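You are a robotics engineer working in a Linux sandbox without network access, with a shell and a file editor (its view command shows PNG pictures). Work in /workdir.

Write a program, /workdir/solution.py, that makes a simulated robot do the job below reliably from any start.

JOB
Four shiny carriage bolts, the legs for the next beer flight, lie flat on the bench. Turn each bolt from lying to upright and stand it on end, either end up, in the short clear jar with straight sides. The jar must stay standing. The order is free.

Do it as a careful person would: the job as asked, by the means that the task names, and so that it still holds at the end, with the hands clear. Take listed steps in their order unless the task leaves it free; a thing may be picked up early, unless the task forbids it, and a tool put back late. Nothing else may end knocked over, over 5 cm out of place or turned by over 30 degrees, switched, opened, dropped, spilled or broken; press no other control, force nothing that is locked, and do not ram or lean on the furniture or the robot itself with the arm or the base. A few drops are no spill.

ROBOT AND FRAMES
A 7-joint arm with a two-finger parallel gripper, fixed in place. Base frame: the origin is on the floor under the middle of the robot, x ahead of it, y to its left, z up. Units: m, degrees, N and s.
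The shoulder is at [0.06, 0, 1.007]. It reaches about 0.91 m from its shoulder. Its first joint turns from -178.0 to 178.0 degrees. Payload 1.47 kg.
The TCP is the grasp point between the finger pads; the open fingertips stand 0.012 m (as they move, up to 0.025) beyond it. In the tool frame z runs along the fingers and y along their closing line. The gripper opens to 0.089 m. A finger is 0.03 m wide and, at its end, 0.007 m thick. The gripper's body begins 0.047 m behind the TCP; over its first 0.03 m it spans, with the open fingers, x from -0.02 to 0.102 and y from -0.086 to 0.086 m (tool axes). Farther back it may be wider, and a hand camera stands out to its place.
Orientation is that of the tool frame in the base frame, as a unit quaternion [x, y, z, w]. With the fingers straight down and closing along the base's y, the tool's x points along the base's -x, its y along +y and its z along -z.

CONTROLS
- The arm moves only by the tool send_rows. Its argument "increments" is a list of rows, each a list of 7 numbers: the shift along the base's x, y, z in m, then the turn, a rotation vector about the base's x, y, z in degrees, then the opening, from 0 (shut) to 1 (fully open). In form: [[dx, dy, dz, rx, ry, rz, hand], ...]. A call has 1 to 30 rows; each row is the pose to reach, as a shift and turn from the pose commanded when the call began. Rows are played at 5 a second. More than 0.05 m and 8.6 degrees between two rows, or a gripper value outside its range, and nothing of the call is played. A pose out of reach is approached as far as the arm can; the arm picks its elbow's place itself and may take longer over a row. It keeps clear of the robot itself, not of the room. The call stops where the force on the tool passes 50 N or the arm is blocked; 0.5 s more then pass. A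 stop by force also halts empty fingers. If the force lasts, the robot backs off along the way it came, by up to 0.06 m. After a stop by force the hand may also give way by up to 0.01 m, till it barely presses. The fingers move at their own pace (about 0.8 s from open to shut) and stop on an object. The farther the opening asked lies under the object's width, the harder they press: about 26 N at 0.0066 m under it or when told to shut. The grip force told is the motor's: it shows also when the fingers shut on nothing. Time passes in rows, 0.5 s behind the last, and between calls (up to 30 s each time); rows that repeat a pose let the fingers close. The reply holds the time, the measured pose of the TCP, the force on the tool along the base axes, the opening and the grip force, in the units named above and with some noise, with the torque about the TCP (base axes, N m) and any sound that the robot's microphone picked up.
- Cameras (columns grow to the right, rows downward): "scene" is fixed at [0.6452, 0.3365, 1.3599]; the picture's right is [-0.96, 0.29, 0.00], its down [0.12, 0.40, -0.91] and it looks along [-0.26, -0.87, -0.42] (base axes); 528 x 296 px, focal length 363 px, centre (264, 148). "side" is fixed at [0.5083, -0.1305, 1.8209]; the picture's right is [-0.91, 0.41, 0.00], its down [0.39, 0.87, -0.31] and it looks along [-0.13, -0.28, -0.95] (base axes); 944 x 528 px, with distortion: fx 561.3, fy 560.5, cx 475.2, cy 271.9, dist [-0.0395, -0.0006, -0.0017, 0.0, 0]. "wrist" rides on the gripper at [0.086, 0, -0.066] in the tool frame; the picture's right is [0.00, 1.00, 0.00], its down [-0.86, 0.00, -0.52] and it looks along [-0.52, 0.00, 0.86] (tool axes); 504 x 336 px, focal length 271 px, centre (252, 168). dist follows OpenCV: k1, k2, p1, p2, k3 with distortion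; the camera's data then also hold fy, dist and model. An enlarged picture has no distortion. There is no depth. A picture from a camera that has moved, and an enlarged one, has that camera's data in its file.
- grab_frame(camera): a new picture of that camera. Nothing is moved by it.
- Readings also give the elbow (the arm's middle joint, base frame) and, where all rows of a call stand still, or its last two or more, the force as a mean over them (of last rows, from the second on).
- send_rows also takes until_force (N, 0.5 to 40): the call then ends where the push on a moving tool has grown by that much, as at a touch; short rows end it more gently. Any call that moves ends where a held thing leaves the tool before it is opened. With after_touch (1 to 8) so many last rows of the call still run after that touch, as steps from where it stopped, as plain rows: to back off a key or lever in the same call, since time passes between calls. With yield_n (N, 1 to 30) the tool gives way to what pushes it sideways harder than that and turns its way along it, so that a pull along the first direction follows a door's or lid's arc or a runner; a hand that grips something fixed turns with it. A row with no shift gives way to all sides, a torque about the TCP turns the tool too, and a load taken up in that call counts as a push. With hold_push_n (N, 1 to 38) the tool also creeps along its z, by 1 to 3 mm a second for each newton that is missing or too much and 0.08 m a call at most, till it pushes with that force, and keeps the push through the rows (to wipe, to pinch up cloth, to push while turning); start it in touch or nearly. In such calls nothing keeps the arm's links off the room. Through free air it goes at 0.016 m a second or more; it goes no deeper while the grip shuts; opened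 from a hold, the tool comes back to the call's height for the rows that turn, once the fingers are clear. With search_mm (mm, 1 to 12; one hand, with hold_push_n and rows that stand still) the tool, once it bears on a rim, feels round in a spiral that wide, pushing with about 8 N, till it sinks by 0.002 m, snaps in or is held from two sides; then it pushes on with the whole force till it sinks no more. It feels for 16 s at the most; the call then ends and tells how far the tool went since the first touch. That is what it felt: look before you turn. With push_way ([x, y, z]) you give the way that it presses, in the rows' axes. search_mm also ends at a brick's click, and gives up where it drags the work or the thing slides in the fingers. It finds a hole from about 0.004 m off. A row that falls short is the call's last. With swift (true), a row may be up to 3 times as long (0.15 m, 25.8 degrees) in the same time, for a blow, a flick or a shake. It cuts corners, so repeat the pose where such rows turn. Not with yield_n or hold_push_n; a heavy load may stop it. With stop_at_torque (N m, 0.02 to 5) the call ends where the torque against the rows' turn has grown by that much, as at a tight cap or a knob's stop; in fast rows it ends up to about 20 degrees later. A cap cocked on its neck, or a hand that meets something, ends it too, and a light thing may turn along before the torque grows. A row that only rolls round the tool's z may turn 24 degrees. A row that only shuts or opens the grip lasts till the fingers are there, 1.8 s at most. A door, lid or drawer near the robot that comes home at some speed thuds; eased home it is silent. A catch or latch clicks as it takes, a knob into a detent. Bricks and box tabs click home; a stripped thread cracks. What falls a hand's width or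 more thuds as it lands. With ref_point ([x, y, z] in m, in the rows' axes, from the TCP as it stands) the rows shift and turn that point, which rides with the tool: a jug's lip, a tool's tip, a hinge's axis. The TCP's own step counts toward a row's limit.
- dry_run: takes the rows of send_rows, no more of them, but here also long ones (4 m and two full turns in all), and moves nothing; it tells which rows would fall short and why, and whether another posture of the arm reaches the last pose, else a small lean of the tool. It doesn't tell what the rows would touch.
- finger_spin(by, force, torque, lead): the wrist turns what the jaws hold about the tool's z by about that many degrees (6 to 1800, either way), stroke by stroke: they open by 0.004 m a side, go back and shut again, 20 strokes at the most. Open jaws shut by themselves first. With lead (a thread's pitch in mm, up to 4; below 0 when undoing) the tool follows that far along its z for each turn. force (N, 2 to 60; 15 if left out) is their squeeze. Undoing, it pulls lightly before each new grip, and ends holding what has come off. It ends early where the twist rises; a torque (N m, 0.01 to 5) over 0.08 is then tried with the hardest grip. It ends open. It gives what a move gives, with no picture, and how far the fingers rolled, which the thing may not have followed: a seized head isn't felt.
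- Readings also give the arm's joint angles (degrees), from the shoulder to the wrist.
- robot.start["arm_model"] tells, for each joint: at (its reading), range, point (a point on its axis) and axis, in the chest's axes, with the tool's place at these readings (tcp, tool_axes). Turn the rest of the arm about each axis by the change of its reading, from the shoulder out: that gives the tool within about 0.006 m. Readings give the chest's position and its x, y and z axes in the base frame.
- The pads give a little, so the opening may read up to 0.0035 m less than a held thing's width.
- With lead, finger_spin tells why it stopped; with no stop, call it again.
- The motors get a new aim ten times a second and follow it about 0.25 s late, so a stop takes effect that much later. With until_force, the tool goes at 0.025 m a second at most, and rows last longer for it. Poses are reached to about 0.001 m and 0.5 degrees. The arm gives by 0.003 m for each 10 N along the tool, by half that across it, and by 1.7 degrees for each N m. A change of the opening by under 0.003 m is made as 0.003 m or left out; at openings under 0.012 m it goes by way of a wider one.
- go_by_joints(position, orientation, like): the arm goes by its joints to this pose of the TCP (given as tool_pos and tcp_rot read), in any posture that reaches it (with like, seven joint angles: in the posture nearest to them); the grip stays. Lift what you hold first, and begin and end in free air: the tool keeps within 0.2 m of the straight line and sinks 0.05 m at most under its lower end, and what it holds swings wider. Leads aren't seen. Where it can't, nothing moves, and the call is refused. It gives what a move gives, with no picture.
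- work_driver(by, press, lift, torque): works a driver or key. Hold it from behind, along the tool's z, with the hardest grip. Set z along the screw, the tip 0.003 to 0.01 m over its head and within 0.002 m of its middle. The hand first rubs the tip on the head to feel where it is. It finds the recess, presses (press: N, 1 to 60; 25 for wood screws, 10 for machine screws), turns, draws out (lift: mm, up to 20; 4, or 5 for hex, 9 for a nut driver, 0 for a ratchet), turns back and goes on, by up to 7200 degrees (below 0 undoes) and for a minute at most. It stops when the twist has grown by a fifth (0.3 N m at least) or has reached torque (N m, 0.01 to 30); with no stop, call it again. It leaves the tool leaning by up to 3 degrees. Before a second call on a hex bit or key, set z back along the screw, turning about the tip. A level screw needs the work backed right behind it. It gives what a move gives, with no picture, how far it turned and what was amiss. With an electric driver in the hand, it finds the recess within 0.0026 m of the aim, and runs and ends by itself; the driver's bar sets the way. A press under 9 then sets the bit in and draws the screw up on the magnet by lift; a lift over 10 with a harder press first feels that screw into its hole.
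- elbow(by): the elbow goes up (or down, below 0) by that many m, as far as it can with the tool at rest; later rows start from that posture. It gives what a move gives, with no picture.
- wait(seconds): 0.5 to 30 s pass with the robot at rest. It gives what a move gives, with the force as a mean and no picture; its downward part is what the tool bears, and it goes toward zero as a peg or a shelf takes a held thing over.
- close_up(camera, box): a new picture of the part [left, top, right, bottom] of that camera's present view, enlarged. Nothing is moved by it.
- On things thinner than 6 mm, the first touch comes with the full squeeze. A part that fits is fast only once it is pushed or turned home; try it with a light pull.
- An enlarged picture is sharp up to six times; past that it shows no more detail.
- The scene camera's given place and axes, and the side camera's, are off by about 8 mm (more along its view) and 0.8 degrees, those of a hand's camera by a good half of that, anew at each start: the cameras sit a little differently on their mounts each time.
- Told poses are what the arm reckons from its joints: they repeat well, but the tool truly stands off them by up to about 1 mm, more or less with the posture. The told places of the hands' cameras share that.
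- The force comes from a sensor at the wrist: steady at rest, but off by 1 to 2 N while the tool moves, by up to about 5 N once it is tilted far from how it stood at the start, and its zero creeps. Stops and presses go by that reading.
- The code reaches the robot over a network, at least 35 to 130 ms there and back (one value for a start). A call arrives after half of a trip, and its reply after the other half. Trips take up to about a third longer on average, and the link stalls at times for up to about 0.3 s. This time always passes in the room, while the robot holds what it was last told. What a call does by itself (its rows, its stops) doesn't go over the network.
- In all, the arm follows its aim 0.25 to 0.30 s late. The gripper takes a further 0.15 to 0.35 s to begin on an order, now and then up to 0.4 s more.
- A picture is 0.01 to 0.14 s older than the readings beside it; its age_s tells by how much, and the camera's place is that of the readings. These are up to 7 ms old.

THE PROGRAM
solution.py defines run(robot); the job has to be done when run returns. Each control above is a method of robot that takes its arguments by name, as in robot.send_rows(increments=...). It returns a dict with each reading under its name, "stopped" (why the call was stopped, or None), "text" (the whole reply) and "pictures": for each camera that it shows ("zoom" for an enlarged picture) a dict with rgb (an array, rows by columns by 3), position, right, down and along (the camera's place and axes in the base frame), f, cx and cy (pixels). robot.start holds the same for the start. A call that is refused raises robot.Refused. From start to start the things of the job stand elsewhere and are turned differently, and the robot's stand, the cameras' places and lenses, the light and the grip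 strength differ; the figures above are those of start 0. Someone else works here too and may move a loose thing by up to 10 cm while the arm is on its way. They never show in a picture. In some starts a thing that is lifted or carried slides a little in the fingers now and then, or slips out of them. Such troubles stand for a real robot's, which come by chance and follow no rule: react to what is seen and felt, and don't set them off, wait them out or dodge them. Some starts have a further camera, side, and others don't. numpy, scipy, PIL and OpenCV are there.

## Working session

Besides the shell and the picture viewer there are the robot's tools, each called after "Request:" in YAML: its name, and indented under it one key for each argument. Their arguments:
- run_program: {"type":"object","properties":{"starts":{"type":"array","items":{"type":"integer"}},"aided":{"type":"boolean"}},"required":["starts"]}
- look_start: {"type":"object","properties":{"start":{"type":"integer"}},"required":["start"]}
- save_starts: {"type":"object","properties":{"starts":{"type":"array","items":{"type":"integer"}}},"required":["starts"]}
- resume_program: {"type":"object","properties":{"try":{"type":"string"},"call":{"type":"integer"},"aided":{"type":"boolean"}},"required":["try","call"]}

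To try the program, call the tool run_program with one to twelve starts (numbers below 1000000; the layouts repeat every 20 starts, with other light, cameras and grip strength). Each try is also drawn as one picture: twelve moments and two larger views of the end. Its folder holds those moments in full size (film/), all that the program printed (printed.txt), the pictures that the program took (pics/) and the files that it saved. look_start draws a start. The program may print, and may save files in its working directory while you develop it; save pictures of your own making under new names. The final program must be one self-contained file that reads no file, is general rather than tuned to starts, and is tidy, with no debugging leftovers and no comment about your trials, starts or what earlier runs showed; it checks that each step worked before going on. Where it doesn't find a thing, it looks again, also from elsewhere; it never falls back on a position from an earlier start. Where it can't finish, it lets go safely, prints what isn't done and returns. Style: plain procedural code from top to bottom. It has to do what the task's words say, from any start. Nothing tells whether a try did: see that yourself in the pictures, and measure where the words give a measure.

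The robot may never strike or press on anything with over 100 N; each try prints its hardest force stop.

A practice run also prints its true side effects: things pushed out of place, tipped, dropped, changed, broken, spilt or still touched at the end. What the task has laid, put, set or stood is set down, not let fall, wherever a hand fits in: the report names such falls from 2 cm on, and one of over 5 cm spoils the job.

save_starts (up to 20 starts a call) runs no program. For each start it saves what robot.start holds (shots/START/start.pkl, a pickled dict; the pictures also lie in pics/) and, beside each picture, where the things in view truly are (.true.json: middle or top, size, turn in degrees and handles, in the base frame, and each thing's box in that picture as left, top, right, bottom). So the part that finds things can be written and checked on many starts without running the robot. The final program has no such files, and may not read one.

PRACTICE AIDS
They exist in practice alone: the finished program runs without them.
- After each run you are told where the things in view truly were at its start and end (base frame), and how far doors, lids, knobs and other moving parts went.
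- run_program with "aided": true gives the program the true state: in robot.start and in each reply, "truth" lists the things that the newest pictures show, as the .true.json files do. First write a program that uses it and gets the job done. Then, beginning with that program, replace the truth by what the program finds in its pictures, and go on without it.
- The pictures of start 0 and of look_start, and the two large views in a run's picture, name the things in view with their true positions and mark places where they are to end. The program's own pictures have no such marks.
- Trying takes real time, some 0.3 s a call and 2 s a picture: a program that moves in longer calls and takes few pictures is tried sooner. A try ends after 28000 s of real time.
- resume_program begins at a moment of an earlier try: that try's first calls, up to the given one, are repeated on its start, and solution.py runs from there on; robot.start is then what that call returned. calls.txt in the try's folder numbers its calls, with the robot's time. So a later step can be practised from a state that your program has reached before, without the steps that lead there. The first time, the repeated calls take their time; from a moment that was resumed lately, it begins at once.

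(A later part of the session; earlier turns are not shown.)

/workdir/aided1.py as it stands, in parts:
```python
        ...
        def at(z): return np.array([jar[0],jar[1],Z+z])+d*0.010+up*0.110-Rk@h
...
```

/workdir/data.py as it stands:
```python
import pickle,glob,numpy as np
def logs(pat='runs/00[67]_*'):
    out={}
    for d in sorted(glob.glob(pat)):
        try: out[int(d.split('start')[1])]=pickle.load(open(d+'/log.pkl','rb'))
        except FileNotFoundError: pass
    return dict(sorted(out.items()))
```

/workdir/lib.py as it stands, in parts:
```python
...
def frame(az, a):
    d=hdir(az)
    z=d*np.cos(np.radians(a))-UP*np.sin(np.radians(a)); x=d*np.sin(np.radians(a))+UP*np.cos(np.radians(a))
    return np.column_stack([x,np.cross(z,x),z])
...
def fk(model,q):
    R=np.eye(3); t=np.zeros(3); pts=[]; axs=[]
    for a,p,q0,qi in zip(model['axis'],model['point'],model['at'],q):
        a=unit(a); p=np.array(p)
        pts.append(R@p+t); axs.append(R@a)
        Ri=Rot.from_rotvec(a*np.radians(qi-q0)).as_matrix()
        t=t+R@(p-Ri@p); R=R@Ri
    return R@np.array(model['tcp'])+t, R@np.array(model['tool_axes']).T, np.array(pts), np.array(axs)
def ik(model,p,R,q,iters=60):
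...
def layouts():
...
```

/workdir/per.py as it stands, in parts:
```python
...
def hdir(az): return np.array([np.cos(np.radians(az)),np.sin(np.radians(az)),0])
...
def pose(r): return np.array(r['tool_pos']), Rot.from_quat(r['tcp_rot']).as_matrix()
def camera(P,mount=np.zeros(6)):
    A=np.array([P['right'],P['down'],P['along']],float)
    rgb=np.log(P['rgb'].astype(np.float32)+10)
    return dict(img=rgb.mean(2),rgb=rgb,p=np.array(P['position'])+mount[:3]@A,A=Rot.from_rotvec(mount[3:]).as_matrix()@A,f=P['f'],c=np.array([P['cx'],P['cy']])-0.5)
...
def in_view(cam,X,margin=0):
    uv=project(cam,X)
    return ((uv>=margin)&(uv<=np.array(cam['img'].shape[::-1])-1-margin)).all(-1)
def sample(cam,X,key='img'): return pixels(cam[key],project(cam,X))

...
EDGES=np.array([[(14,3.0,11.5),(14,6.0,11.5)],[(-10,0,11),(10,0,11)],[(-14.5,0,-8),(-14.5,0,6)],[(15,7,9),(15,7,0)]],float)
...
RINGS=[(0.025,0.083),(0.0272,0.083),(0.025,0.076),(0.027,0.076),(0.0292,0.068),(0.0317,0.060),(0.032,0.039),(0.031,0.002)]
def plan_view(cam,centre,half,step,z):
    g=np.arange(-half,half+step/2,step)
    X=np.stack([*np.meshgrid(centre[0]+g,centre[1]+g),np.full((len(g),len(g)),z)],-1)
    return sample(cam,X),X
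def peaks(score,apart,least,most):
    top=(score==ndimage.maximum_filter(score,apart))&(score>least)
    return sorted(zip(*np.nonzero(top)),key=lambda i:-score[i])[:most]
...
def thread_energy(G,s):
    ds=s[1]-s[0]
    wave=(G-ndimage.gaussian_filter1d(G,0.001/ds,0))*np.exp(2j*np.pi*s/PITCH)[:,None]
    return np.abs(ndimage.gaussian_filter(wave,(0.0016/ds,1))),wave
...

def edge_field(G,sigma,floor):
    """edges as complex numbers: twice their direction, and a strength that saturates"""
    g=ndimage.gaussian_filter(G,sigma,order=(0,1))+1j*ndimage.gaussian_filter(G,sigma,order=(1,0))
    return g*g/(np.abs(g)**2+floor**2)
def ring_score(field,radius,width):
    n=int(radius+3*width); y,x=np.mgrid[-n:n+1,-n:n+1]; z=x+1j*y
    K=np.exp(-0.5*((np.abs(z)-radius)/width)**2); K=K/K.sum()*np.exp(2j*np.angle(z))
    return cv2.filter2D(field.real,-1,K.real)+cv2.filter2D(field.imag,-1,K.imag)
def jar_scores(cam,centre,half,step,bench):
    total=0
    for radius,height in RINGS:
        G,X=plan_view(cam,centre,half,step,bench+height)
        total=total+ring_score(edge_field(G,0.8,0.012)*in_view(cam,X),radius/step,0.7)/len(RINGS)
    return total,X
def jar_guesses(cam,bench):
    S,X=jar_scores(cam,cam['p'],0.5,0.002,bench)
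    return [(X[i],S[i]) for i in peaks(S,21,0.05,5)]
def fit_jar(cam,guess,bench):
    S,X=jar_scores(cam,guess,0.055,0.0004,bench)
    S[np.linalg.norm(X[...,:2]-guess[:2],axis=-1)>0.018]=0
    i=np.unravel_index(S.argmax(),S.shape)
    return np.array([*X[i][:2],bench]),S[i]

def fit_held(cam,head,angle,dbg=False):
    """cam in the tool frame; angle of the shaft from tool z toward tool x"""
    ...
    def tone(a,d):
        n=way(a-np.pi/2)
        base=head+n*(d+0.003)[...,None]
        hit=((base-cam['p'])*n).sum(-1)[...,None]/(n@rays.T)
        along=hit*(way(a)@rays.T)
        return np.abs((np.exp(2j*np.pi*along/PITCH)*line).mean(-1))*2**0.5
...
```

```bash
cd /workdir && cat > t6.py <<'E'
from per import *
from data import logs
import pickle,time
np.set_printoptions(suppress=True,linewidth=200)
D=logs(); Z=0.86; M=pickle.load(open('M.pkl','rb'))
st=pickle.load(open('shots/0/start.pkl','rb')); p0,R0=pose(st); P=st['pictures']['wrist']
print((np.array(P['position'])-p0)@R0, np.array([P['right'],P['down'],P['along']])@R0)
told=dict(position=(np.array(P['position'])-p0)@R0,right=np.array(P['right'])@R0,down=np.array(P['down'])@R0,along=np.array(P['along'])@R0)
h=np.array([-0.008,0,0.0171]); rows=[]
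for s,L in D.items():
    out=[]
    for e in L:
        if e['tag'] not in('grip','up','over','hover'): continue
        cam=camera(dict(e['zoom'],**told),M[s]); p,R=pose(e['r'])
        t0=time.time(); a,d,off,turn,q=fit_held(cam,h,68)
        ax=np.array([np.sin(np.radians(a)),np.tan(np.radians(turn)),np.cos(np.radians(a))]); n=np.array([-ax[2],0,ax[0]])
        n=np.array([np.sin(np.radians(a-90)),0,np.cos(np.radians(a-90))])
        mid=h+n*d+[0,off,0]+ax*0.0535
        B=[(np.array(t['centre'])-p)@R for t in e['truth'] if 'bolt' in t['name']]
        if not B: continue
        b=min(B,key=lambda b:np.linalg.norm(b-mid)); err=(mid-b)*1000
        rows.append((a,d*1000,off*1000,turn,q,err@n,err[1],err@ax))
        out.append('%s a%.1f d%.1f q%.2f e(%.1f %.1f %.1f)'%(e['tag'][0],a,d*1000,q,err@n,err[1],err@ax))
    print(s,' '.join(out[:4]))
    for o in out[4:]:
        if abs(float(o.split()[1][1:])-np.median([r[0] for r in rows]))>2.5 and o[0] in 'gh': print('     ',o)
rows=np.array(rows); print(np.median(rows,0).round(2),'\n',rows.std(0).round(2),time.time()-t0)
E
python3 t6.py
```

```text
[ 0.0863 -0.0002 -0.0661] [[ 0.0003  1.      0.0011]
 [-0.8564  0.0008 -0.5164]
 [-0.5164 -0.0008  0.8564]]
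0 g a69.4 d-4.8 q0.91 e(-5.7 0.4 -0.1) u a69.4 d-4.6 q0.93 e(-6.0 0.3 -0.3) o a69.1 d-4.8 q0.92 e(-4.9 -0.3 0.1) h a68.0 d-5.9 q0.94 e(-6.4 -0.9 -0.6)
1 g a69.4 d-4.7 q0.93 e(-5.6 -1.1 -0.7) u a69.1 d-4.8 q0.94 e(-5.1 -1.1 0.1) o a67.9 d-5.8 q0.95 e(-6.3 -1.1 -1.1) h a68.0 d-5.7 q0.95 e(-5.9 -0.5 0.2)
2 g a69.0 d-4.5 q0.92 e(-5.0 0.3 0.6) u a69.0 d-4.4 q0.93 e(-5.3 1.0 1.1) o a68.2 d-5.1 q0.96 e(-5.6 0.3 0.7) h a67.8 d-5.3 q0.95 e(-6.1 0.5 1.1)
3 g a69.2 d-3.9 q0.93 e(-6.3 -2.6 -1.3) u a69.1 d-3.8 q0.92 e(-6.5 -1.9 -0.9) o a69.4 d-3.1 q0.90 e(-7.0 -2.2 -1.0) h a63.0 d-5.9 q0.95 e(-6.0 -0.3 -2.4)
      h a58.3 d-5.3 q0.93 e(-6.3 -0.6 -1.7)
      h a59.9 d-6.1 q0.94 e(-5.8 -1.0 -2.0)
4 g a68.5 d-5.6 q0.91 e(-4.9 0.4 -0.2) u a68.4 d-5.6 q0.92 e(-5.5 0.3 -0.4) o a68.3 d-5.4 q0.92 e(-4.8 0.4 0.2) h a67.5 d-6.2 q0.92 e(-4.5 -0.2 -0.5)
5 g a69.7 d-4.0 q0.92 e(-5.7 -1.1 0.5) u a65.5 d-3.7 q0.92 e(-5.7 -0.2 0.4) o a61.6 d-3.7 q0.92 e(-5.4 -0.3 0.1) h a60.7 d-4.7 q0.89 e(-6.0 -1.2 0.2)
6 g a69.4 d-4.3 q0.92 e(-5.0 -0.9 0.0) u a69.0 d-4.5 q0.94 e(-6.1 -0.9 0.5) o a68.4 d-4.9 q0.94 e(-5.2 -0.9 0.8) h a68.0 d-5.3 q0.95 e(-5.8 -0.6 0.8)
7 g a69.7 d-4.8 q0.94 e(-5.5 -0.7 0.1) u a69.4 d-4.9 q0.95 e(-6.0 -0.9 -0.4) o a68.7 d-5.5 q0.94 e(-5.9 -1.0 -0.2) h a68.3 d-5.8 q0.95 e(-5.8 -1.0 -0.1)
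8 g a69.3 d-4.5 q0.93 e(-4.9 -0.4 -0.5) u a69.2 d-4.6 q0.93 e(-5.1 -0.8 -0.2) o a60.5 d-4.1 q0.91 e(-4.6 -0.2 -0.3) h a59.3 d-5.8 q0.93 e(-6.1 -1.0 0.1)
9 g a68.6 d-6.2 q0.95 e(-6.3 -0.7 -0.3) u a68.5 d-6.1 q0.95 e(-5.1 -0.2 -0.2) o a64.0 d-6.7 q0.94 e(-5.0 -0.8 -0.4) h a59.8 d-7.6 q0.95 e(-6.5 -0.5 -0.7)
      h a64.7 d-5.1 q0.94 e(-5.8 -0.0 -0.5)
      h a65.0 d-4.5 q0.94 e(-6.0 -0.2 0.3)
10 g a69.2 d-4.4 q0.93 e(-5.9 0.2 -0.8) u a69.2 d-4.3 q0.93 e(-5.8 0.5 -1.0) o a68.6 d-4.6 q0.93 e(-5.8 0.6 -1.3) h a67.5 d-5.7 q0.90 e(-6.0 -0.3 -1.9)
[68.68 -5.09 -0.41  0.    0.93 -5.77 -0.39 -0.15] 
 [2.18 0.76 0.38 0.47 0.01 0.52 0.66 0.62] 0.1333012580871582
```

```bash
cd /workdir && sed -i 's/base=head+n\*(d+0.003)/base=head+n*(d-0.0028)/' per.py && cat > t7.py <<'E'
exec(open('t6.py').read().split("h=np.array")[0])
h=np.array([-0.008,0,0.0171]); ims=[]
for st,tag in((3,'grip'),(3,'up'),(3,'over'),(3,'hover'),(8,'hover'),(2,'turned'),(0,'over'),(10,'hover')):
    e=[e for e in D[st] if e['tag']==tag][0]; cam=camera(dict(e['zoom'],**told),M[st])
    a,d,off,turn,q=fit_held(cam,h,68); print(st,tag,np.round([a,d*1000,off*1000,turn,q],2))
    way=lambda a:np.stack([np.sin(a),0*a,np.cos(a)],-1)
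    a0=np.radians(68); s=np.arange(-0.01,0.10,0.0002); t=np.arange(-0.018,0.0181,0.0002); Y=np.array([0,1.,0])
    G=sample(cam,h+s[:,None,None]*way(a0)+t[:,None]*Y); E=np.max([thread_energy(G,s*k)[0] for k in(0.85,1,1.15)],0)
    im=np.vstack([np.clip((G-np.median(G))*120+140,0,255),np.clip(E/np.percentile(E,90),0,1)*255]).astype(np.uint8)
    im=cv2.cvtColor(im,cv2.COLOR_GRAY2BGR)
    for k in range(0,len(s),12):
        for sg in(-1,1): cv2.circle(im,(int((off+np.radians(turn)*s[k]+sg*0.00476-t[0])/0.0002),k),1,(0,0,255),-1)
    ims.append(im)
cv2.imwrite('view/m.png',np.hstack(ims))
E
python3 t7.py
```

```text
[ 0.0863 -0.0002 -0.0661] [[ 0.0003  1.      0.0011]
 [-0.8564  0.0008 -0.5164]
 [-0.5164 -0.0008  0.8564]]
3 grip [69.18  1.93 -1.05 -0.34  0.93]
3 up [69.13  1.97 -1.    0.    0.92]
3 over [69.36  2.68 -1.2   0.    0.9 ]
3 hover [63.03 -0.   -0.85 -0.34  0.95]
8 hover [59.3   0.02 -0.46 -0.34  0.93]
2 turned [67.5  -0.   -0.15  0.34  0.94]
0 over [69.06  0.99 -0.19  0.57  0.92]
10 hover [67.38 -0.   -0.15  0.34  0.9 ]
```

View /workdir/view/m.png

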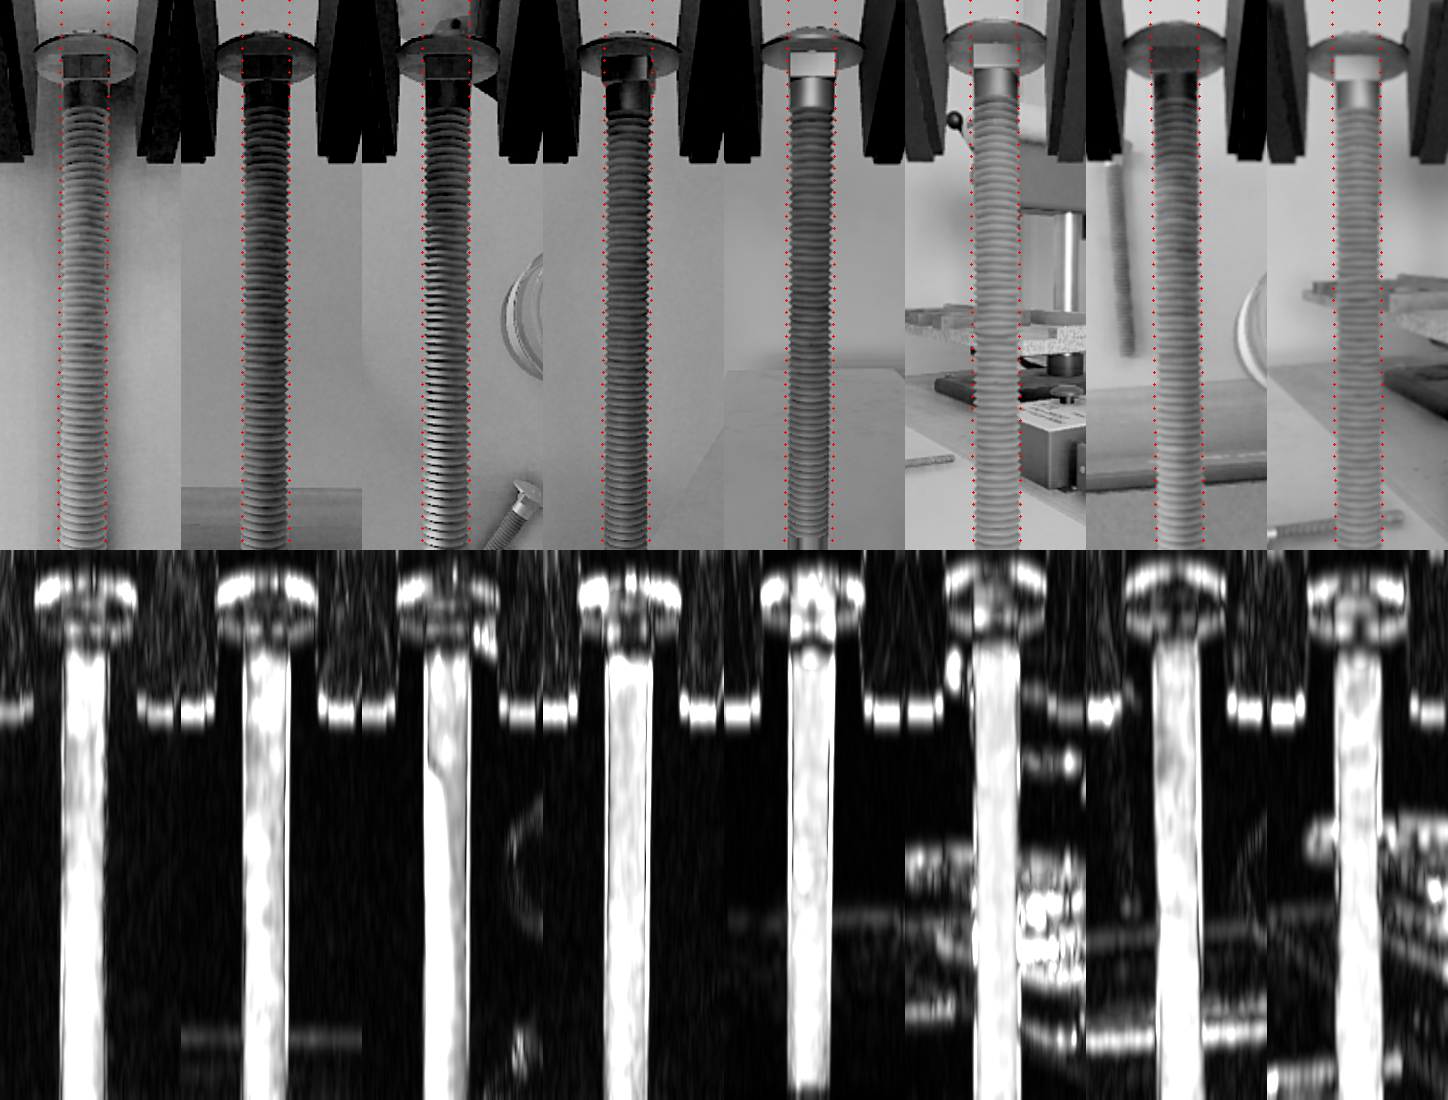

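```bash
cd /workdir
python3 -c "
import pickle,numpy as np
from lib import *
np.set_printoptions(suppress=True,precision=4,linewidth=200)
s=pickle.load(open('shots/0/start.pkl','rb')); m=s['arm_model']
print({k:m[k] for k in m}); print([k for k in s]); 
t,R,pts,ax=fk(m,[0]*7); print(t); print(np.c_[pts,ax])
t,R,pts,ax=fk(m,s['joint angles']); print((pts-t)@R)
for i,(j,B) in enumerate(layouts()):
    c=B.mean(0); d=j-c; print(i,'jar u,n %4.0f %4.0f'%(d@hdir(-135)*1000,d@hdir(-45)*1000),'r %.2f az %.0f'%(np.hypot(j[0]-.06,j[1]),np.degrees(np.arctan2(j[1],j[0]-.06))),'row r %.2f'%np.hypot(c[0]-.06,c[1]),len(B))
"; grep -h -A1 "turned" runs/007_start{0,1,3,4}/log.txt | grep '\[-' | grep -v turned | head -16
```

```text
{'at': [-81.76, -8.46, -0.01, 93.84, -0.01, 94.61, 98.23], 'range': [[-175.0, 175.0], [-116.0, 118.0], [-175.0, 175.0], [-3.0, 181.0], [-175.0, 175.0], [-95.0, 178.0], [-175.0, 175.0]], 'point': [[0.06, 0.0, 0.0], [0.06, 0.0, 0.0], [0.0538, 0.0427, 0.2898], [0.0613, -0.0087, 0.2975], [0.1092, -0.3404, 0.4024], [0.1092, -0.3404, 0.4024], [0.1201, -0.4157, 0.3054]], 'axis': [[0.0, 0.0, 1.0], [0.9897, 0.1433, 0.0], [-0.0211, 0.1456, 0.9891], [0.9897, 0.1431, 0.0], [0.1427, -0.9865, 0.0805], [0.9897, 0.1431, -0.0001], [-0.0001, -0.0001, -1.0]], 'slides': [False, False, False, False, False, False, False], 'tcp': [0.1201, -0.4157, 0.1556], 'tool_axes': [[-1.0, 0.0001, 0.0001], [0.0001, 1.0, -0.0001], [-0.0001, -0.0001, -1.0]]}
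['stopped', 'text', 't', 'tool_pos', 'tcp_rot', 'contact_force', 'torque', 'finger_gap', 'grip_force', 'joint angles', 'elbow', 'chest position', 'chest axes', 'pictures', 'arm_model']
[-0.0411  0.      0.8823]
[[ 0.06    0.      0.      0.      0.      1.    ]
 [ 0.06    0.      0.      0.      1.      0.    ]
 [ 0.06   -0.      0.293  -0.     -0.      1.    ]
 [ 0.1125  0.      0.293   0.      1.     -0.    ]
 [ 0.0349  0.      0.6355  0.      0.0001  1.    ]
 [ 0.0349  0.      0.6355 -0.      1.     -0.    ]
 [-0.0412  0.      0.7325  0.0001  0.      1.    ]]
[[ 0.06    0.416   0.1555]
 [ 0.06    0.416   0.1555]
 [ 0.0661  0.4584 -0.1343]
 [ 0.0587  0.407  -0.142 ]
 [ 0.0109  0.0753 -0.2468]
 [ 0.0109  0.0753 -0.2468]
 [ 0.     -0.     -0.1498]]
0 jar u,n  -43   53 r 0.66 az -41 row r 0.61 4
1 jar u,n -181 -171 r 0.41 az -25 row r 0.56 4
2 jar u,n -146 -121 r 0.42 az -23 row r 0.51 4
3 jar u,n  216 -132 r 0.46 az -79 row r 0.51 4
4 jar u,n    9   49 r 0.61 az -45 row r 0.56 4
5 jar u,n   60 -119 r 0.39 az -53 row r 0.51 4
6 jar u,n  -58  -90 r 0.43 az -30 row r 0.51 4
7 jar u,n -107 -112 r 0.41 az -29 row r 0.51 4
8 jar u,n   40 -131 r 0.44 az -56 row r 0.56 4
9 jar u,n -148 -159 r 0.45 az -18 row r 0.56 4
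10 jar u,n  -30  -87 r 0.47 az -40 row r 0.56 4
11 jar u,n  194 -162 r 0.44 az -70 row r 0.56 4
12 jar u,n  -49 -157 r 0.46 az -38 row r 0.61 4
13 jar u,n  178 -174 r 0.40 az -62 row r 0.56 4
14 jar u,n  117 -126 r 0.45 az -59 row r 0.56 4
15 jar u,n   11 -171 r 0.34 az -37 row r 0.51 4
16 jar u,n -182 -156 r 0.47 az -28 row r 0.61 4
17 jar u,n  -52   19 r 0.58 az -44 row r 0.56 4
18 jar u,n    3  -71 r 0.44 az -51 row r 0.51 4
19 jar u,n   53  -67 r 0.45 az -57 row r 0.51 4
   [-20.7, 20.2, 8.9, 86.1, -66.0, 81.2, -75.9]
   [-30.3, 45.3, 2.0, 26.7, -12.5, 104.7, -7.9]
   [-1.7, -13.9, -21.4, 130.4, -94.4, 44.7, -64.3]
   [-15.6, 1.3, 33.9, 107.4, -51.5, 108.2, -56.5]
   [-0.1, -38.7, 25.5, 147.0, -55.0, 80.5, -65.4]
   [-38.0, 2.6, -0.8, 106.2, -54.2, 101.9, -60.7]
   [-32.1, 65.9, -60.9, 28.2, -17.0, 130.1, -90.4]
   [-27.5, 10.7, 13.7, 98.7, -65.3, 82.8, -72.2]
   [-28.4, 48.5, -2.9, 20.7, -17.2, 117.6, -21.2]
```

```bash
cd /workdir && cat > k2.py <<'E'
import pickle,numpy as np
from lib import *
np.set_printoptions(suppress=True,precision=0,linewidth=200)
s=pickle.load(open('shots/0/start.pkl','rb')); m=s['arm_model']; Z=0.86
for h in (0.028,0.13,0.18,0.33):
  for pitch in (65,72,80,90):
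    out=[]
    for r in (0.24,0.28,0.32,0.36,0.42,0.5,0.6,0.68,0.74):
        q,e,_=ik(m,np.array([0.06+r,0,Z+h]),frame(0,pitch),[0,5,0,100,0,60,0],300)
        out.append('r%.2f %4.0f/%3.0f/%3.0f%s'%(r,q[1],q[3],q[5],'!' if e>1e-3 else ' '))
    print(h,pitch,' '.join(out))
E
python3 k2.py; head -c 1500 runs/007_start0/calls.txt
```

```text
0.028 65 r0.24  -83/188/ 50  r0.28  -58/182/ 31  r0.32  -41/175/ 21  r0.36  -29/168/ 16  r0.42  -15/157/ 13  r0.50    0/141/ 13  r0.60   17/120/ 19  r0.68   30/ 99/ 26  r0.74   42/ 80/ 34 
0.028 72 r0.24  -69/182/ 49  r0.28  -51/176/ 37  r0.32  -37/169/ 30  r0.36  -26/162/ 26  r0.42  -13/151/ 24  r0.50    2/135/ 25  r0.60   19/113/ 31  r0.68   33/ 91/ 38  r0.74   46/ 68/ 47 
0.028 80 r0.24  -57/175/ 52  r0.28  -43/169/ 44  r0.32  -31/162/ 39  r0.36  -22/155/ 36  r0.42   -9/144/ 35  r0.50    5/128/ 37  r0.60   22/104/ 44  r0.68   38/ 79/ 53  r0.74   56/ 49/ 65 
0.028 90 r0.24  -44/167/ 57  r0.28  -33/160/ 53  r0.32  -23/154/ 50  r0.36  -15/146/ 48  r0.42   -3/135/ 49  r0.50   11/117/ 52  r0.60   29/ 91/ 60  r0.68   48/ 59/ 73  r0.74   62/ 36/ 82!
0.13 65 r0.24  -79/171/ 63  r0.28  -65/167/ 53  r0.32  -53/163/ 45  r0.36  -42/157/ 39  r0.42  -27/148/ 34  r0.50  -11/134/ 32  r0.60    8/113/ 34  r0.68   23/ 92/ 40  r0.74   37/ 71/ 47 
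0.13 72 r0.24  -70/165/ 66  r0.28  -58/162/ 58  r0.32  -47/157/ 52  r0.36  -37/151/ 47  r0.42  -23/142/ 43  r0.50   -7/127/ 42  r0.60   12/105/ 46  r0.68   28/ 82/ 53  r0.74   44/ 56/ 62 
0.13 80 r0.24  -60/159/ 71  r0.28  -49/155/ 64  r0.32  -39/150/ 60  r0.36  -30/144/ 56  r0.42  -18/134/ 54  r0.50   -2/119/ 54  r0.60   17/ 95/ 59  r0.68   35/ 67/ 68  r0.74   56/ 32/ 82!
0.13 90 r0.24  -49/152/ 77  r0.28  -40/147/ 72  r0.32  -31/141/ 69  r0.36  -22/135/ 67  r0.42  -10/124/ 66  r0.50    5/107/ 68  r0.60   25/ 79/ 75  r0.68   53/ 33/ 93  r0.74   56/ 31/ 92!
0.18 65 r0.24  -75/162/ 69  r0.28  -64/159/ 60  r0.32  -54/155/ 54  r0.36  -43/150/ 48  r0.42  -30/142/ 43  r0.50  -13/128/ 40  r0.60    6/107/ 42  r0.68   22/ 86/ 48  r0.74   36/ 63/ 55 
0.18 72 r0.24  -67/156/ 73  r0.28  -57/153/ 66  r0.32  -47/149/ 60  r0.36  -38/144/ 56  r0.42  -25/135/ 52  r0.50   -9/121/ 50  r0.60   10/ 99/ 53  r0.68   27/ 74/ 60  r0.74   47/ 42/ 73 
0.18 80 r0.24  -59/151/ 78  r0.28  -49/147/ 72  r0.32  -40/142/ 68  r0.36  -32/137/ 65  r0.42  -19/127/ 62  r0.50   -4/112/ 62  r0.60   16/ 87/ 67  r0.68   36/ 57/ 77  r0.74   52/ 31/ 86!
0.18 90 r0.24  -48/144/ 85  r0.28  -40/139/ 81  r0.32  -31/134/ 78  r0.36  -23/128/ 76  r0.42  -11/117/ 74  r0.50    4/100/ 76  r0.60   26/ 71/ 84  r0.68   50/ 31/ 98! r0.74   52/ 31/ 96!
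0.33 65 r0.24  -61/132/ 84  r0.28  -54/130/ 79  r0.32  -47/127/ 75  r0.36  -39/123/ 71  r0.42  -28/116/ 67  r0.50  -13/103/ 65  r0.60    7/ 81/ 67  r0.68   28/ 51/ 76  r0.74   42/ 31/ 82!
0.33 72 r0.24  -55/126/ 90  r0.28  -48/124/ 86  r0.32  -41/120/ 82  r0.36  -34/116/ 79  r0.42  -23/108/ 76  r0.50   -7/ 94/ 75  r0.60   14/ 68/ 80  r0.68   39/ 31/ 92! r0.74   42/ 31/ 89!
0.33 80 r0.24  -48/120/ 97  r0.28  -41/117/ 94  r0.32  -34/113/ 91  r0.36  -27/108/ 89  r0.42  -16/ 99/ 87  r0.50   -0/ 83/ 87  r0.60   26/ 47/ 97  r0.68   39/ 31/100! r0.74   42/ 31/ 97!
0.33 90 r0.24  -39/113/106  r0.28  -32/109/103  r0.32  -25/104/101  r0.36  -18/ 98/100  r0.42   -7/ 87/ 99  r0.50   11/ 66/103  r0.60   36/ 31/113! r0.68   40/ 31/109! r0.74   42/ 31/106!
1 0.1 s grab_frame
2 0.3 s grab_frame
3 3.1 s go_by_joints
4 4.2 s send_rows
5 4.3 s grab_frame
6 4.5 s close_up
7 6.3 s send_rows
8 6.5 s grab_frame
9 9.1 s send_rows
10 9.3 s grab_frame
11 9.4 s grab_frame
12 9.7 s grab_frame
13 11.6 s send_rows
14 13.7 s send_rows
15 13.8 s grab_frame
16 15.1 s send_rows
17 15.2 s grab_frame
18 15.4 s close_up
19 17.3 s send_rows
20 17.4 s grab_frame
21 20.2 s send_rows
22 21.3 s send_rows
23 22.7 s send_rows
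24 22.9 s grab_frame
25 23.0 s close_up
26 24.3 s send_rows
27 24.4 s grab_frame
28 24.5 s close_up
29 26.4 s send_rows
30 26.5 s grab_frame
31 26.6 s close_up
32 26.8 s grab_frame
33 26.9 s grab_frame
34 28.9 s send_rows
35 29.1 s grab_frame
36 29.2 s close_up
37 29.3 s grab_frame
38 29.5 s close_up
39 30.7 s send_rows
40 35.6 s send_rows
41 35.8 s grab_frame
42 35.9 s close_up
43 37.4 s send_rows
44 37.5 s grab_frame
45 37.6 s close_up
46 37.8 s grab_frame
47 37.9 s grab_frame
48 42.0 s send_rows
49 42.1 s grab_frame
50 42.3 s close_up
51 46.3 s send_rows
52 46.4 s grab_frame
53 46.6 s close_up
54 48.5 s send_rows
55 50.2 s send_rows
56 50.3 s grab_frame
57 51.8 s send_rows
58 56.7 s send_rows
59 56.8 s grab_frame
60 56.9 s close_up
61 57.0 s grab_frame
62 57.2 s grab_frame
63 58.2 s send_rows
64 60.1 s send_rows
65 60.3 s grab_frame
66 61.5 s send_rows
67 61.7 s grab_frame
68 61.8 s close_up
69 63.7 s send_rows
70 63.9 s grab_frame
71 66.7 s send_rows
72 67.8 s send_rows
73 69.3 s send_rows
74 69.4 s grab_frame
75 69.6 s close_up
7
```

```bash
cd /workdir && cat >> per.py <<'E'

def heads_in(cam,jar):
    step=0.0004; best=None
    for height,radius in((0.114,HEAD_R),(0.104,0.0103)):
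        G,X=plan_view(cam,jar,0.06,step,jar[2]+height)
        field=edge_field(G,1.0,0.004)
        y,x=np.mgrid[-22:23,-22:23]; disc=(np.hypot(x,y)<0.008/step)*1.0
        S=ring_score(field,radius/step,1.0)-0.5*cv2.filter2D(np.abs(edge_field(G,1.0,0.025)),-1,disc/disc.sum())
        if best is None: best,at=S,X
        else: at=np.where((S>best)[...,None],X,at); best=np.maximum(S,best)
    best[np.linalg.norm((at-jar)[...,:2],axis=-1)>0.042]=0
    return [(at[i],best[i]) for i in peaks(best,41,0.1,6)]
E
cat > t8.py <<'E'
from per import *
from data import logs
import pickle,time
np.set_printoptions(suppress=True,linewidth=200)
D=logs(); Z=0.86; M=pickle.load(open('M.pkl','rb')); rng=np.random.default_rng(0)
for s,L in D.items():
    out=[]
    for e in [e for e in L if e['tag']=='jar']:
        B=[np.array(t['centre']) for t in e['truth'] if 'jar' in t['name']]
        n=[t['tilt'] for t in e['truth'] if 'bolt' in t['name'] and t['tilt']<50]
        cam=camera(e['zoom'],M[s]); p,sc=fit_jar(cam,B[0],Z)
        out.append('%s '%n+' '.join('%.2f(%.0f)'%(q,np.linalg.norm((h-p)[:2])*1000) for h,q in heads_in(cam,p)))
    print(s,' | '.join(out))
E
python3 t8.py
```

```text
0 [30] 0.41(15) 0.37(15) 0.30(36) 0.29(10) 0.19(35) 0.19(35) | [30] 0.42(14) 0.42(15) 0.31(37) 0.29(34) 0.28(10) 0.19(38) | [30, 11] 0.42(15) 0.35(24) 0.28(37) 0.23(40) 0.22(34) 0.19(14) | [29, 27, 18] 0.27(31) 0.26(33) 0.23(29) 0.22(20) 0.21(34) 0.19(34)
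1 [7] 0.33(39) 0.32(24) 0.30(17) 0.26(7) 0.25(8) 0.23(32) | [7, 8] 0.41(24) 0.34(39) 0.29(24) 0.29(15) 0.26(8) 0.24(4) | [7, 8, 8] 0.47(24) 0.42(24) 0.39(39) 0.33(40) 0.29(16) 0.29(24) | [7, 7, 8, 8] 0.49(24) 0.43(39) 0.42(24) 0.30(24) 0.30(10) 0.26(39)
2 [7] 0.45(24) 0.35(4) 0.34(17) 0.25(37) 0.19(34) 0.16(32) | [7, 7] 0.39(24) 0.37(23) 0.34(4) 0.21(35) 0.19(32) 0.17(32) | [7, 7, 7] 0.53(24) 0.42(23) 0.39(24) 0.27(11) 0.20(36) 0.18(38) | [7, 8, 7, 7] 0.51(24) 0.51(23) 0.38(12) 0.36(24) 0.33(24) 0.23(37)
3 [0] 0.43(18) 0.29(13) 0.25(10) 0.24(33) 0.17(39) 0.17(33) | [29, 23] 0.29(16) 0.28(18) 0.27(34) 0.25(30) 0.19(37) 0.19(38) | [27, 24, 29] 0.37(17) 0.29(33) 0.23(31) 0.22(35) 0.20(39) 0.19(38) | [27, 22, 25, 13] 0.47(17) 0.26(30) 0.25(12) 0.24(37) 0.24(11) 0.21(29)
4 [8] 0.40(25) 0.30(15) 0.23(10) 0.20(8) 0.20(37) 0.20(40) | [30] 0.15(21) 0.13(32) 0.13(20) 0.11(39) 0.11(42) 0.10(42) | [30, 10] 0.43(25) 0.36(13) 0.31(18) 0.25(31) 0.23(35) 0.22(38) | [29, 7, 13] 0.49(24) 0.26(15) 0.23(35) 0.21(38) 0.18(11) 0.18(14)
5 [] 0.35(11) 0.32(11) 0.32(17) 0.31(35) 0.23(41) 0.21(36) | [6] 0.46(23) 0.36(13) 0.35(10) 0.30(34) 0.22(17) 0.22(41) | [6, 7] 0.47(24) 0.45(23) 0.37(12) 0.32(35) 0.26(16) 0.24(40) | [6, 7, 7] 0.55(22) 0.47(25) 0.36(24) 0.33(14) 0.30(12) 0.27(38)
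6 [7] 0.37(24) 0.37(38) 0.36(3) 0.29(13) 0.24(35) 0.23(35) | [7, 8] 0.38(25) 0.34(38) 0.34(25) 0.34(3) 0.28(13) 0.26(37) | [7, 8, 7] 0.54(23) 0.40(25) 0.32(38) 0.32(12) 0.27(25) 0.22(12) | [7, 7, 8, 7] 0.55(24) 0.45(24) 0.38(23) 0.36(13) 0.28(25) 0.26(13)
7 [7] 0.42(24) 0.29(6) 0.28(17) 0.26(6) 0.21(15) 0.18(37) | [7, 8] 0.38(23) 0.36(25) 0.27(14) 0.26(2) 0.16(34) 0.16(32) | [7, 7, 8] 0.50(25) 0.42(24) 0.35(24) 0.30(12) 0.23(10) 0.19(33) | [7, 6, 7, 8] 0.53(25) 0.46(12) 0.44(24) 0.41(23) 0.37(24) 0.21(12)
8 [] 0.43(8) 0.29(15) 0.23(33) 0.19(34) 0.19(37) 0.15(33)
9 [] 0.34(12) 0.28(17) 0.25(35) 0.25(1) 0.24(31) 0.20(39) | [7] 0.41(24) 0.36(13) 0.26(40) 0.25(14) 0.24(36) 0.22(33) | [29, 7] 0.45(25) 0.34(10) 0.31(33) 0.28(39) 0.27(12) 0.27(37) | [29, 12, 7] 0.51(24) 0.30(32) 0.26(29) 0.25(37) 0.20(37) 0.18(19)
10 [8] 0.31(13) 0.30(24) 0.30(6) 0.30(7) 0.26(39) 0.20(35) | [8, 8] 0.46(24) 0.30(8) 0.28(25) 0.27(6) 0.27(12) 0.23(39) | [8, 8, 6] 0.53(24) 0.45(24) 0.34(24) 0.32(12) 0.27(12) 0.23(38) | [8, 7, 8, 6] 0.50(24) 0.48(24) 0.37(24) 0.35(24) 0.34(12) 0.20(34)
```

```bash
cd /workdir && python3 - <<'E'
src=open('per.py').read()
i=src.index('def edge_field'); j=src.index('def jar_guesses')
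src=src[:i]+'''def edge_field(G,sigma,floor):
    g=ndimage.gaussian_filter(G,sigma,order=(0,1))+1j*ndimage.gaussian_filter(G,sigma,order=(1,0))
    return np.abs(g)**2/(np.abs(g)**2+floor**2),np.angle(g)
def ring_score(strength,angle,radius,width):
    n=int(radius+3*width); y,x=np.mgrid[-n:n+1,-n:n+1]
    ring=np.exp(-0.5*((np.hypot(x,y)-radius)/width)**2); ring/=ring.sum()
    return sum(cv2.filter2D(strength*wave(m*angle),-1,ring*wave(m*np.arctan2(y,x))) for m in ORD for wave in(np.cos,np.sin))/len(ORD)
ORD=(2,4,6,8)
def jar_scores(cam,centre,half,step,bench):
    total=0
    for radius,height in RINGS:
        G,X=plan_view(cam,centre,half,step,bench+height)
        strength,angle=edge_field(G,0.8,0.008)
        total=total+ring_score(strength*in_view(cam,X),angle,radius/step,0.7)/len(RINGS)
    return total,X
'''+src[j:]
i=src.index('def heads_in')
src=src[:i]+'''def heads_in(cam,jar):
    step=0.0004; best=None
    for height,radius in((0.114,HEAD_R),(0.108,0.0105),(0.102,0.0103)):
        G,X=plan_view(cam,jar,0.06,step,jar[2]+height)
        y,x=np.mgrid[-22:23,-22:23]; disc=(np.hypot(x,y)<0.0085/step)*1.0
        S=ring_score(*edge_field(G,1.0,0.004),radius/step,1.0)-0.5*cv2.filter2D(edge_field(G,1.0,0.04)[0],-1,disc/disc.sum())
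        if best is None: best,at=S,X
        else: at=np.where((S>best)[...,None],X,at); best=np.maximum(S,best)
    best[np.linalg.norm((at-jar)[...,:2],axis=-1)>0.042]=0
    return [(at[i],best[i]) for i in peaks(best,41,0.1,6)]
'''
open('per.py','w').write(src)
E
python3 t8.py; python3 t5.py | head -19
```

```text
0 [30] 0.14(36) 0.12(13) 0.12(11) | [30] 0.14(11) 0.12(37) 0.11(18) | [30, 11] 0.29(24) 0.13(37) 0.11(35) 0.11(18) | [29, 27, 18] 0.14(28) 0.13(33) 0.11(29)
1 [7] 0.26(24) 0.13(8) 0.12(39) | [7, 8] 0.31(24) 0.23(24) 0.13(38) 0.13(3) 0.13(12) | [7, 8, 8] 0.40(23) 0.32(24) 0.23(23) 0.13(39) 0.12(41) 0.12(12) | [7, 7, 8, 8] 0.41(23) 0.30(24) 0.24(23) 0.21(24) 0.15(39)
2 [7] 0.36(24) 0.16(12) 0.14(4) 0.10(38) | [7, 7] 0.35(24) 0.23(23) 0.17(6) | [7, 7, 7] 0.47(24) 0.29(24) 0.28(23) 0.10(12) | [7, 8, 7, 7] 0.47(24) 0.39(24) 0.33(24) 0.29(24)
3 [0] 0.29(18) 0.13(11) 0.13(10) | [29, 23] 0.19(30) 0.10(35) | [27, 24, 29] 0.15(28) 0.12(35) 0.10(18) | [27, 22, 25, 13] 0.22(29) 0.19(18) 0.15(29) 0.11(38)
4 [8] 0.27(23) 0.13(4) 0.13(14) | [30]  | [30, 10] 0.38(25) 0.11(19) | [29, 7, 13] 0.42(24) 0.13(18)
5 [] 0.18(10) 0.18(8) 0.10(35) | [6] 0.37(24) 0.16(8) 0.15(10) 0.12(35) | [6, 7] 0.38(23) 0.38(24) 0.15(12) 0.13(38) 0.13(36) 0.11(15) | [6, 7, 7] 0.43(22) 0.41(24) 0.27(23) 0.11(36) 0.11(37) 0.10(13)
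6 [7] 0.30(24) 0.17(39) 0.17(5) 0.13(11) 0.13(35) | [7, 8] 0.28(25) 0.26(25) 0.18(3) 0.16(39) 0.11(33) | [7, 8, 7] 0.45(24) 0.28(23) 0.21(24) 0.14(39) 0.11(11) | [7, 7, 8, 7] 0.47(24) 0.35(24) 0.33(23) 0.22(24)
7 [7] 0.34(24) 0.16(4) 0.13(11) | [7, 8] 0.32(24) 0.24(23) 0.15(6) | [7, 7, 8] 0.42(24) 0.30(24) 0.27(24) 0.10(12) | [7, 6, 7, 8] 0.43(23) 0.35(24) 0.32(25) 0.30(23) 0.13(11)
8 [] 0.18(8) 0.16(11)
9 [] 0.16(3) 0.13(12) 0.11(33) | [7] 0.33(24) 0.16(7) 0.12(40) | [29, 7] 0.34(24) 0.13(11) 0.12(33) 0.11(37) | [29, 12, 7] 0.35(24) 0.25(27) 0.12(32) 0.11(39)
10 [8] 0.23(24) 0.14(8) 0.13(11) 0.11(7) | [8, 8] 0.33(25) 0.19(25) 0.13(3) 0.12(41) 0.10(10) | [8, 8, 6] 0.44(24) 0.34(24) 0.22(24) 0.13(10) 0.10(38) | [8, 7, 8, 6] 0.41(24) 0.36(24) 0.29(24) 0.27(24)
0 *0.30 0.12 0.12 | 0.16 *0.16 0.12 | *0.27 0.12 0.10 0.8s
1 0.16 0.14 0.13 | 0.15 *0.12 0.12 | *0.22 0.20 0.16 0.8s
2 *0.26 0.17 0.16 | 0.19 0.16 0.14 | *0.37 0.14 0.14 0.8s
3 0.14 0.14 0.12 | *0.36 0.13 0.12 | 0.12 0.12 0.11 0.8s
4 *0.40 0.14 0.13 | *0.25 0.14 0.11 | *0.22 0.11 0.10 0.8s
5 *0.37 0.17 0.17 | *0.38 0.20 0.16 | 0.14 0.11 0.11 0.8s
6 *0.44 0.16 0.16 | 0.22 0.18 0.16 | *0.27 0.18 0.15 0.7s
7 *0.41 0.18 0.15 | 0.16 0.15 0.11 | *0.36 0.11 0.11 0.7s
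8 *0.40 0.15 0.13 | *0.38 0.16 0.13 | 0.20 0.15 0.13 0.8s
9 0.19 *0.19 0.12 | *0.21 0.12 0.12 | *0.31 0.12 0.10 0.8s
10 *0.44 0.15 0.14 | *0.28 0.16 0.15 | *0.29 0.14 0.13 0.8s
0  jarheld  -0.1   0.5 (0.51) |   0.2   0.1 (0.46) |  -0.2  -0.0 (0.46) |  -0.5   0.1 (0.40)
0      jar  -0.3  -0.7 (0.51) |  -0.3  -0.4 (0.51) |  -0.6  -0.8 (0.43) |  -0.7  -0.9 (0.36)
1  jarheld  -0.2   1.0 (0.52) |   0.1   0.8 (0.48) |   0.2   0.6 (0.42) |  -0.0   0.7 (0.36)
1      jar  -0.0   0.5 (0.55) |  -0.2  -0.0 (0.43) |  -0.0  -0.7 (0.32) |  -1.1   0.0 (0.27)
2  jarheld  -0.2   0.3 (0.55) |   0.2   0.2 (0.50) |   0.2   0.2 (0.43) |   0.2  -0.1 (0.38)
2      jar   0.1  -0.5 (0.56) |   0.2  -0.5 (0.43) |   0.1  -0.5 (0.33) |   0.6  -0.4 (0.28)
3  jarheld  -0.2   0.1 (0.45) |   0.5  -0.0 (0.39) |  -0.0  -0.2 (0.31) |  -0.3  -0.1 (0.30)
3      jar  -0.1   0.3 (0.45) |  -0.6  -0.0 (0.43) |  -0.9  -0.3 (0.37) |  -0.3  -0.0 (0.32)
```

```bash
cd /workdir && cat > t9.py <<'E'
from per import *
from data import logs
import pickle,time
D=logs(); Z=0.86; M=pickle.load(open('M.pkl','rb')); ims=[]
for s,k in((10,1),(6,3),(9,3),(3,3)):
    e=[e for e in D[s] if e['tag']=='jar'][k]
    B=[np.array(t['centre']) for t in e['truth'] if 'jar' in t['name']]
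    cam=camera(e['zoom'],M[s]); p,sc=fit_jar(cam,B[0],Z)
    G,X=plan_view(cam,p,0.055,0.0003,Z+0.114); st,an=edge_field(G,1.0,0.004)
    im=cv2.cvtColor(np.clip((G-np.median(G))*200+140,0,255).astype(np.uint8),cv2.COLOR_GRAY2BGR)
    for h,q in heads_in(cam,p):
        c=(h-X[0,0])[:2]/0.0003
        for a in range(0,360,20): cv2.circle(im,tuple(int(v) for v in c+hdir(a)[:2]*11/0.3),1,(0,0,255) if q>0.185 else (255,0,0),-1)
    hsv=np.dstack([(an%np.pi)/np.pi*180,st*0+255,st*255]).astype(np.uint8)
    ims.append(np.vstack([im,cv2.cvtColor(hsv,cv2.COLOR_HSV2BGR)]))
cv2.imwrite('view/m.png',np.hstack(ims))
E
python3 t9.py
```

```text
(no output)
```

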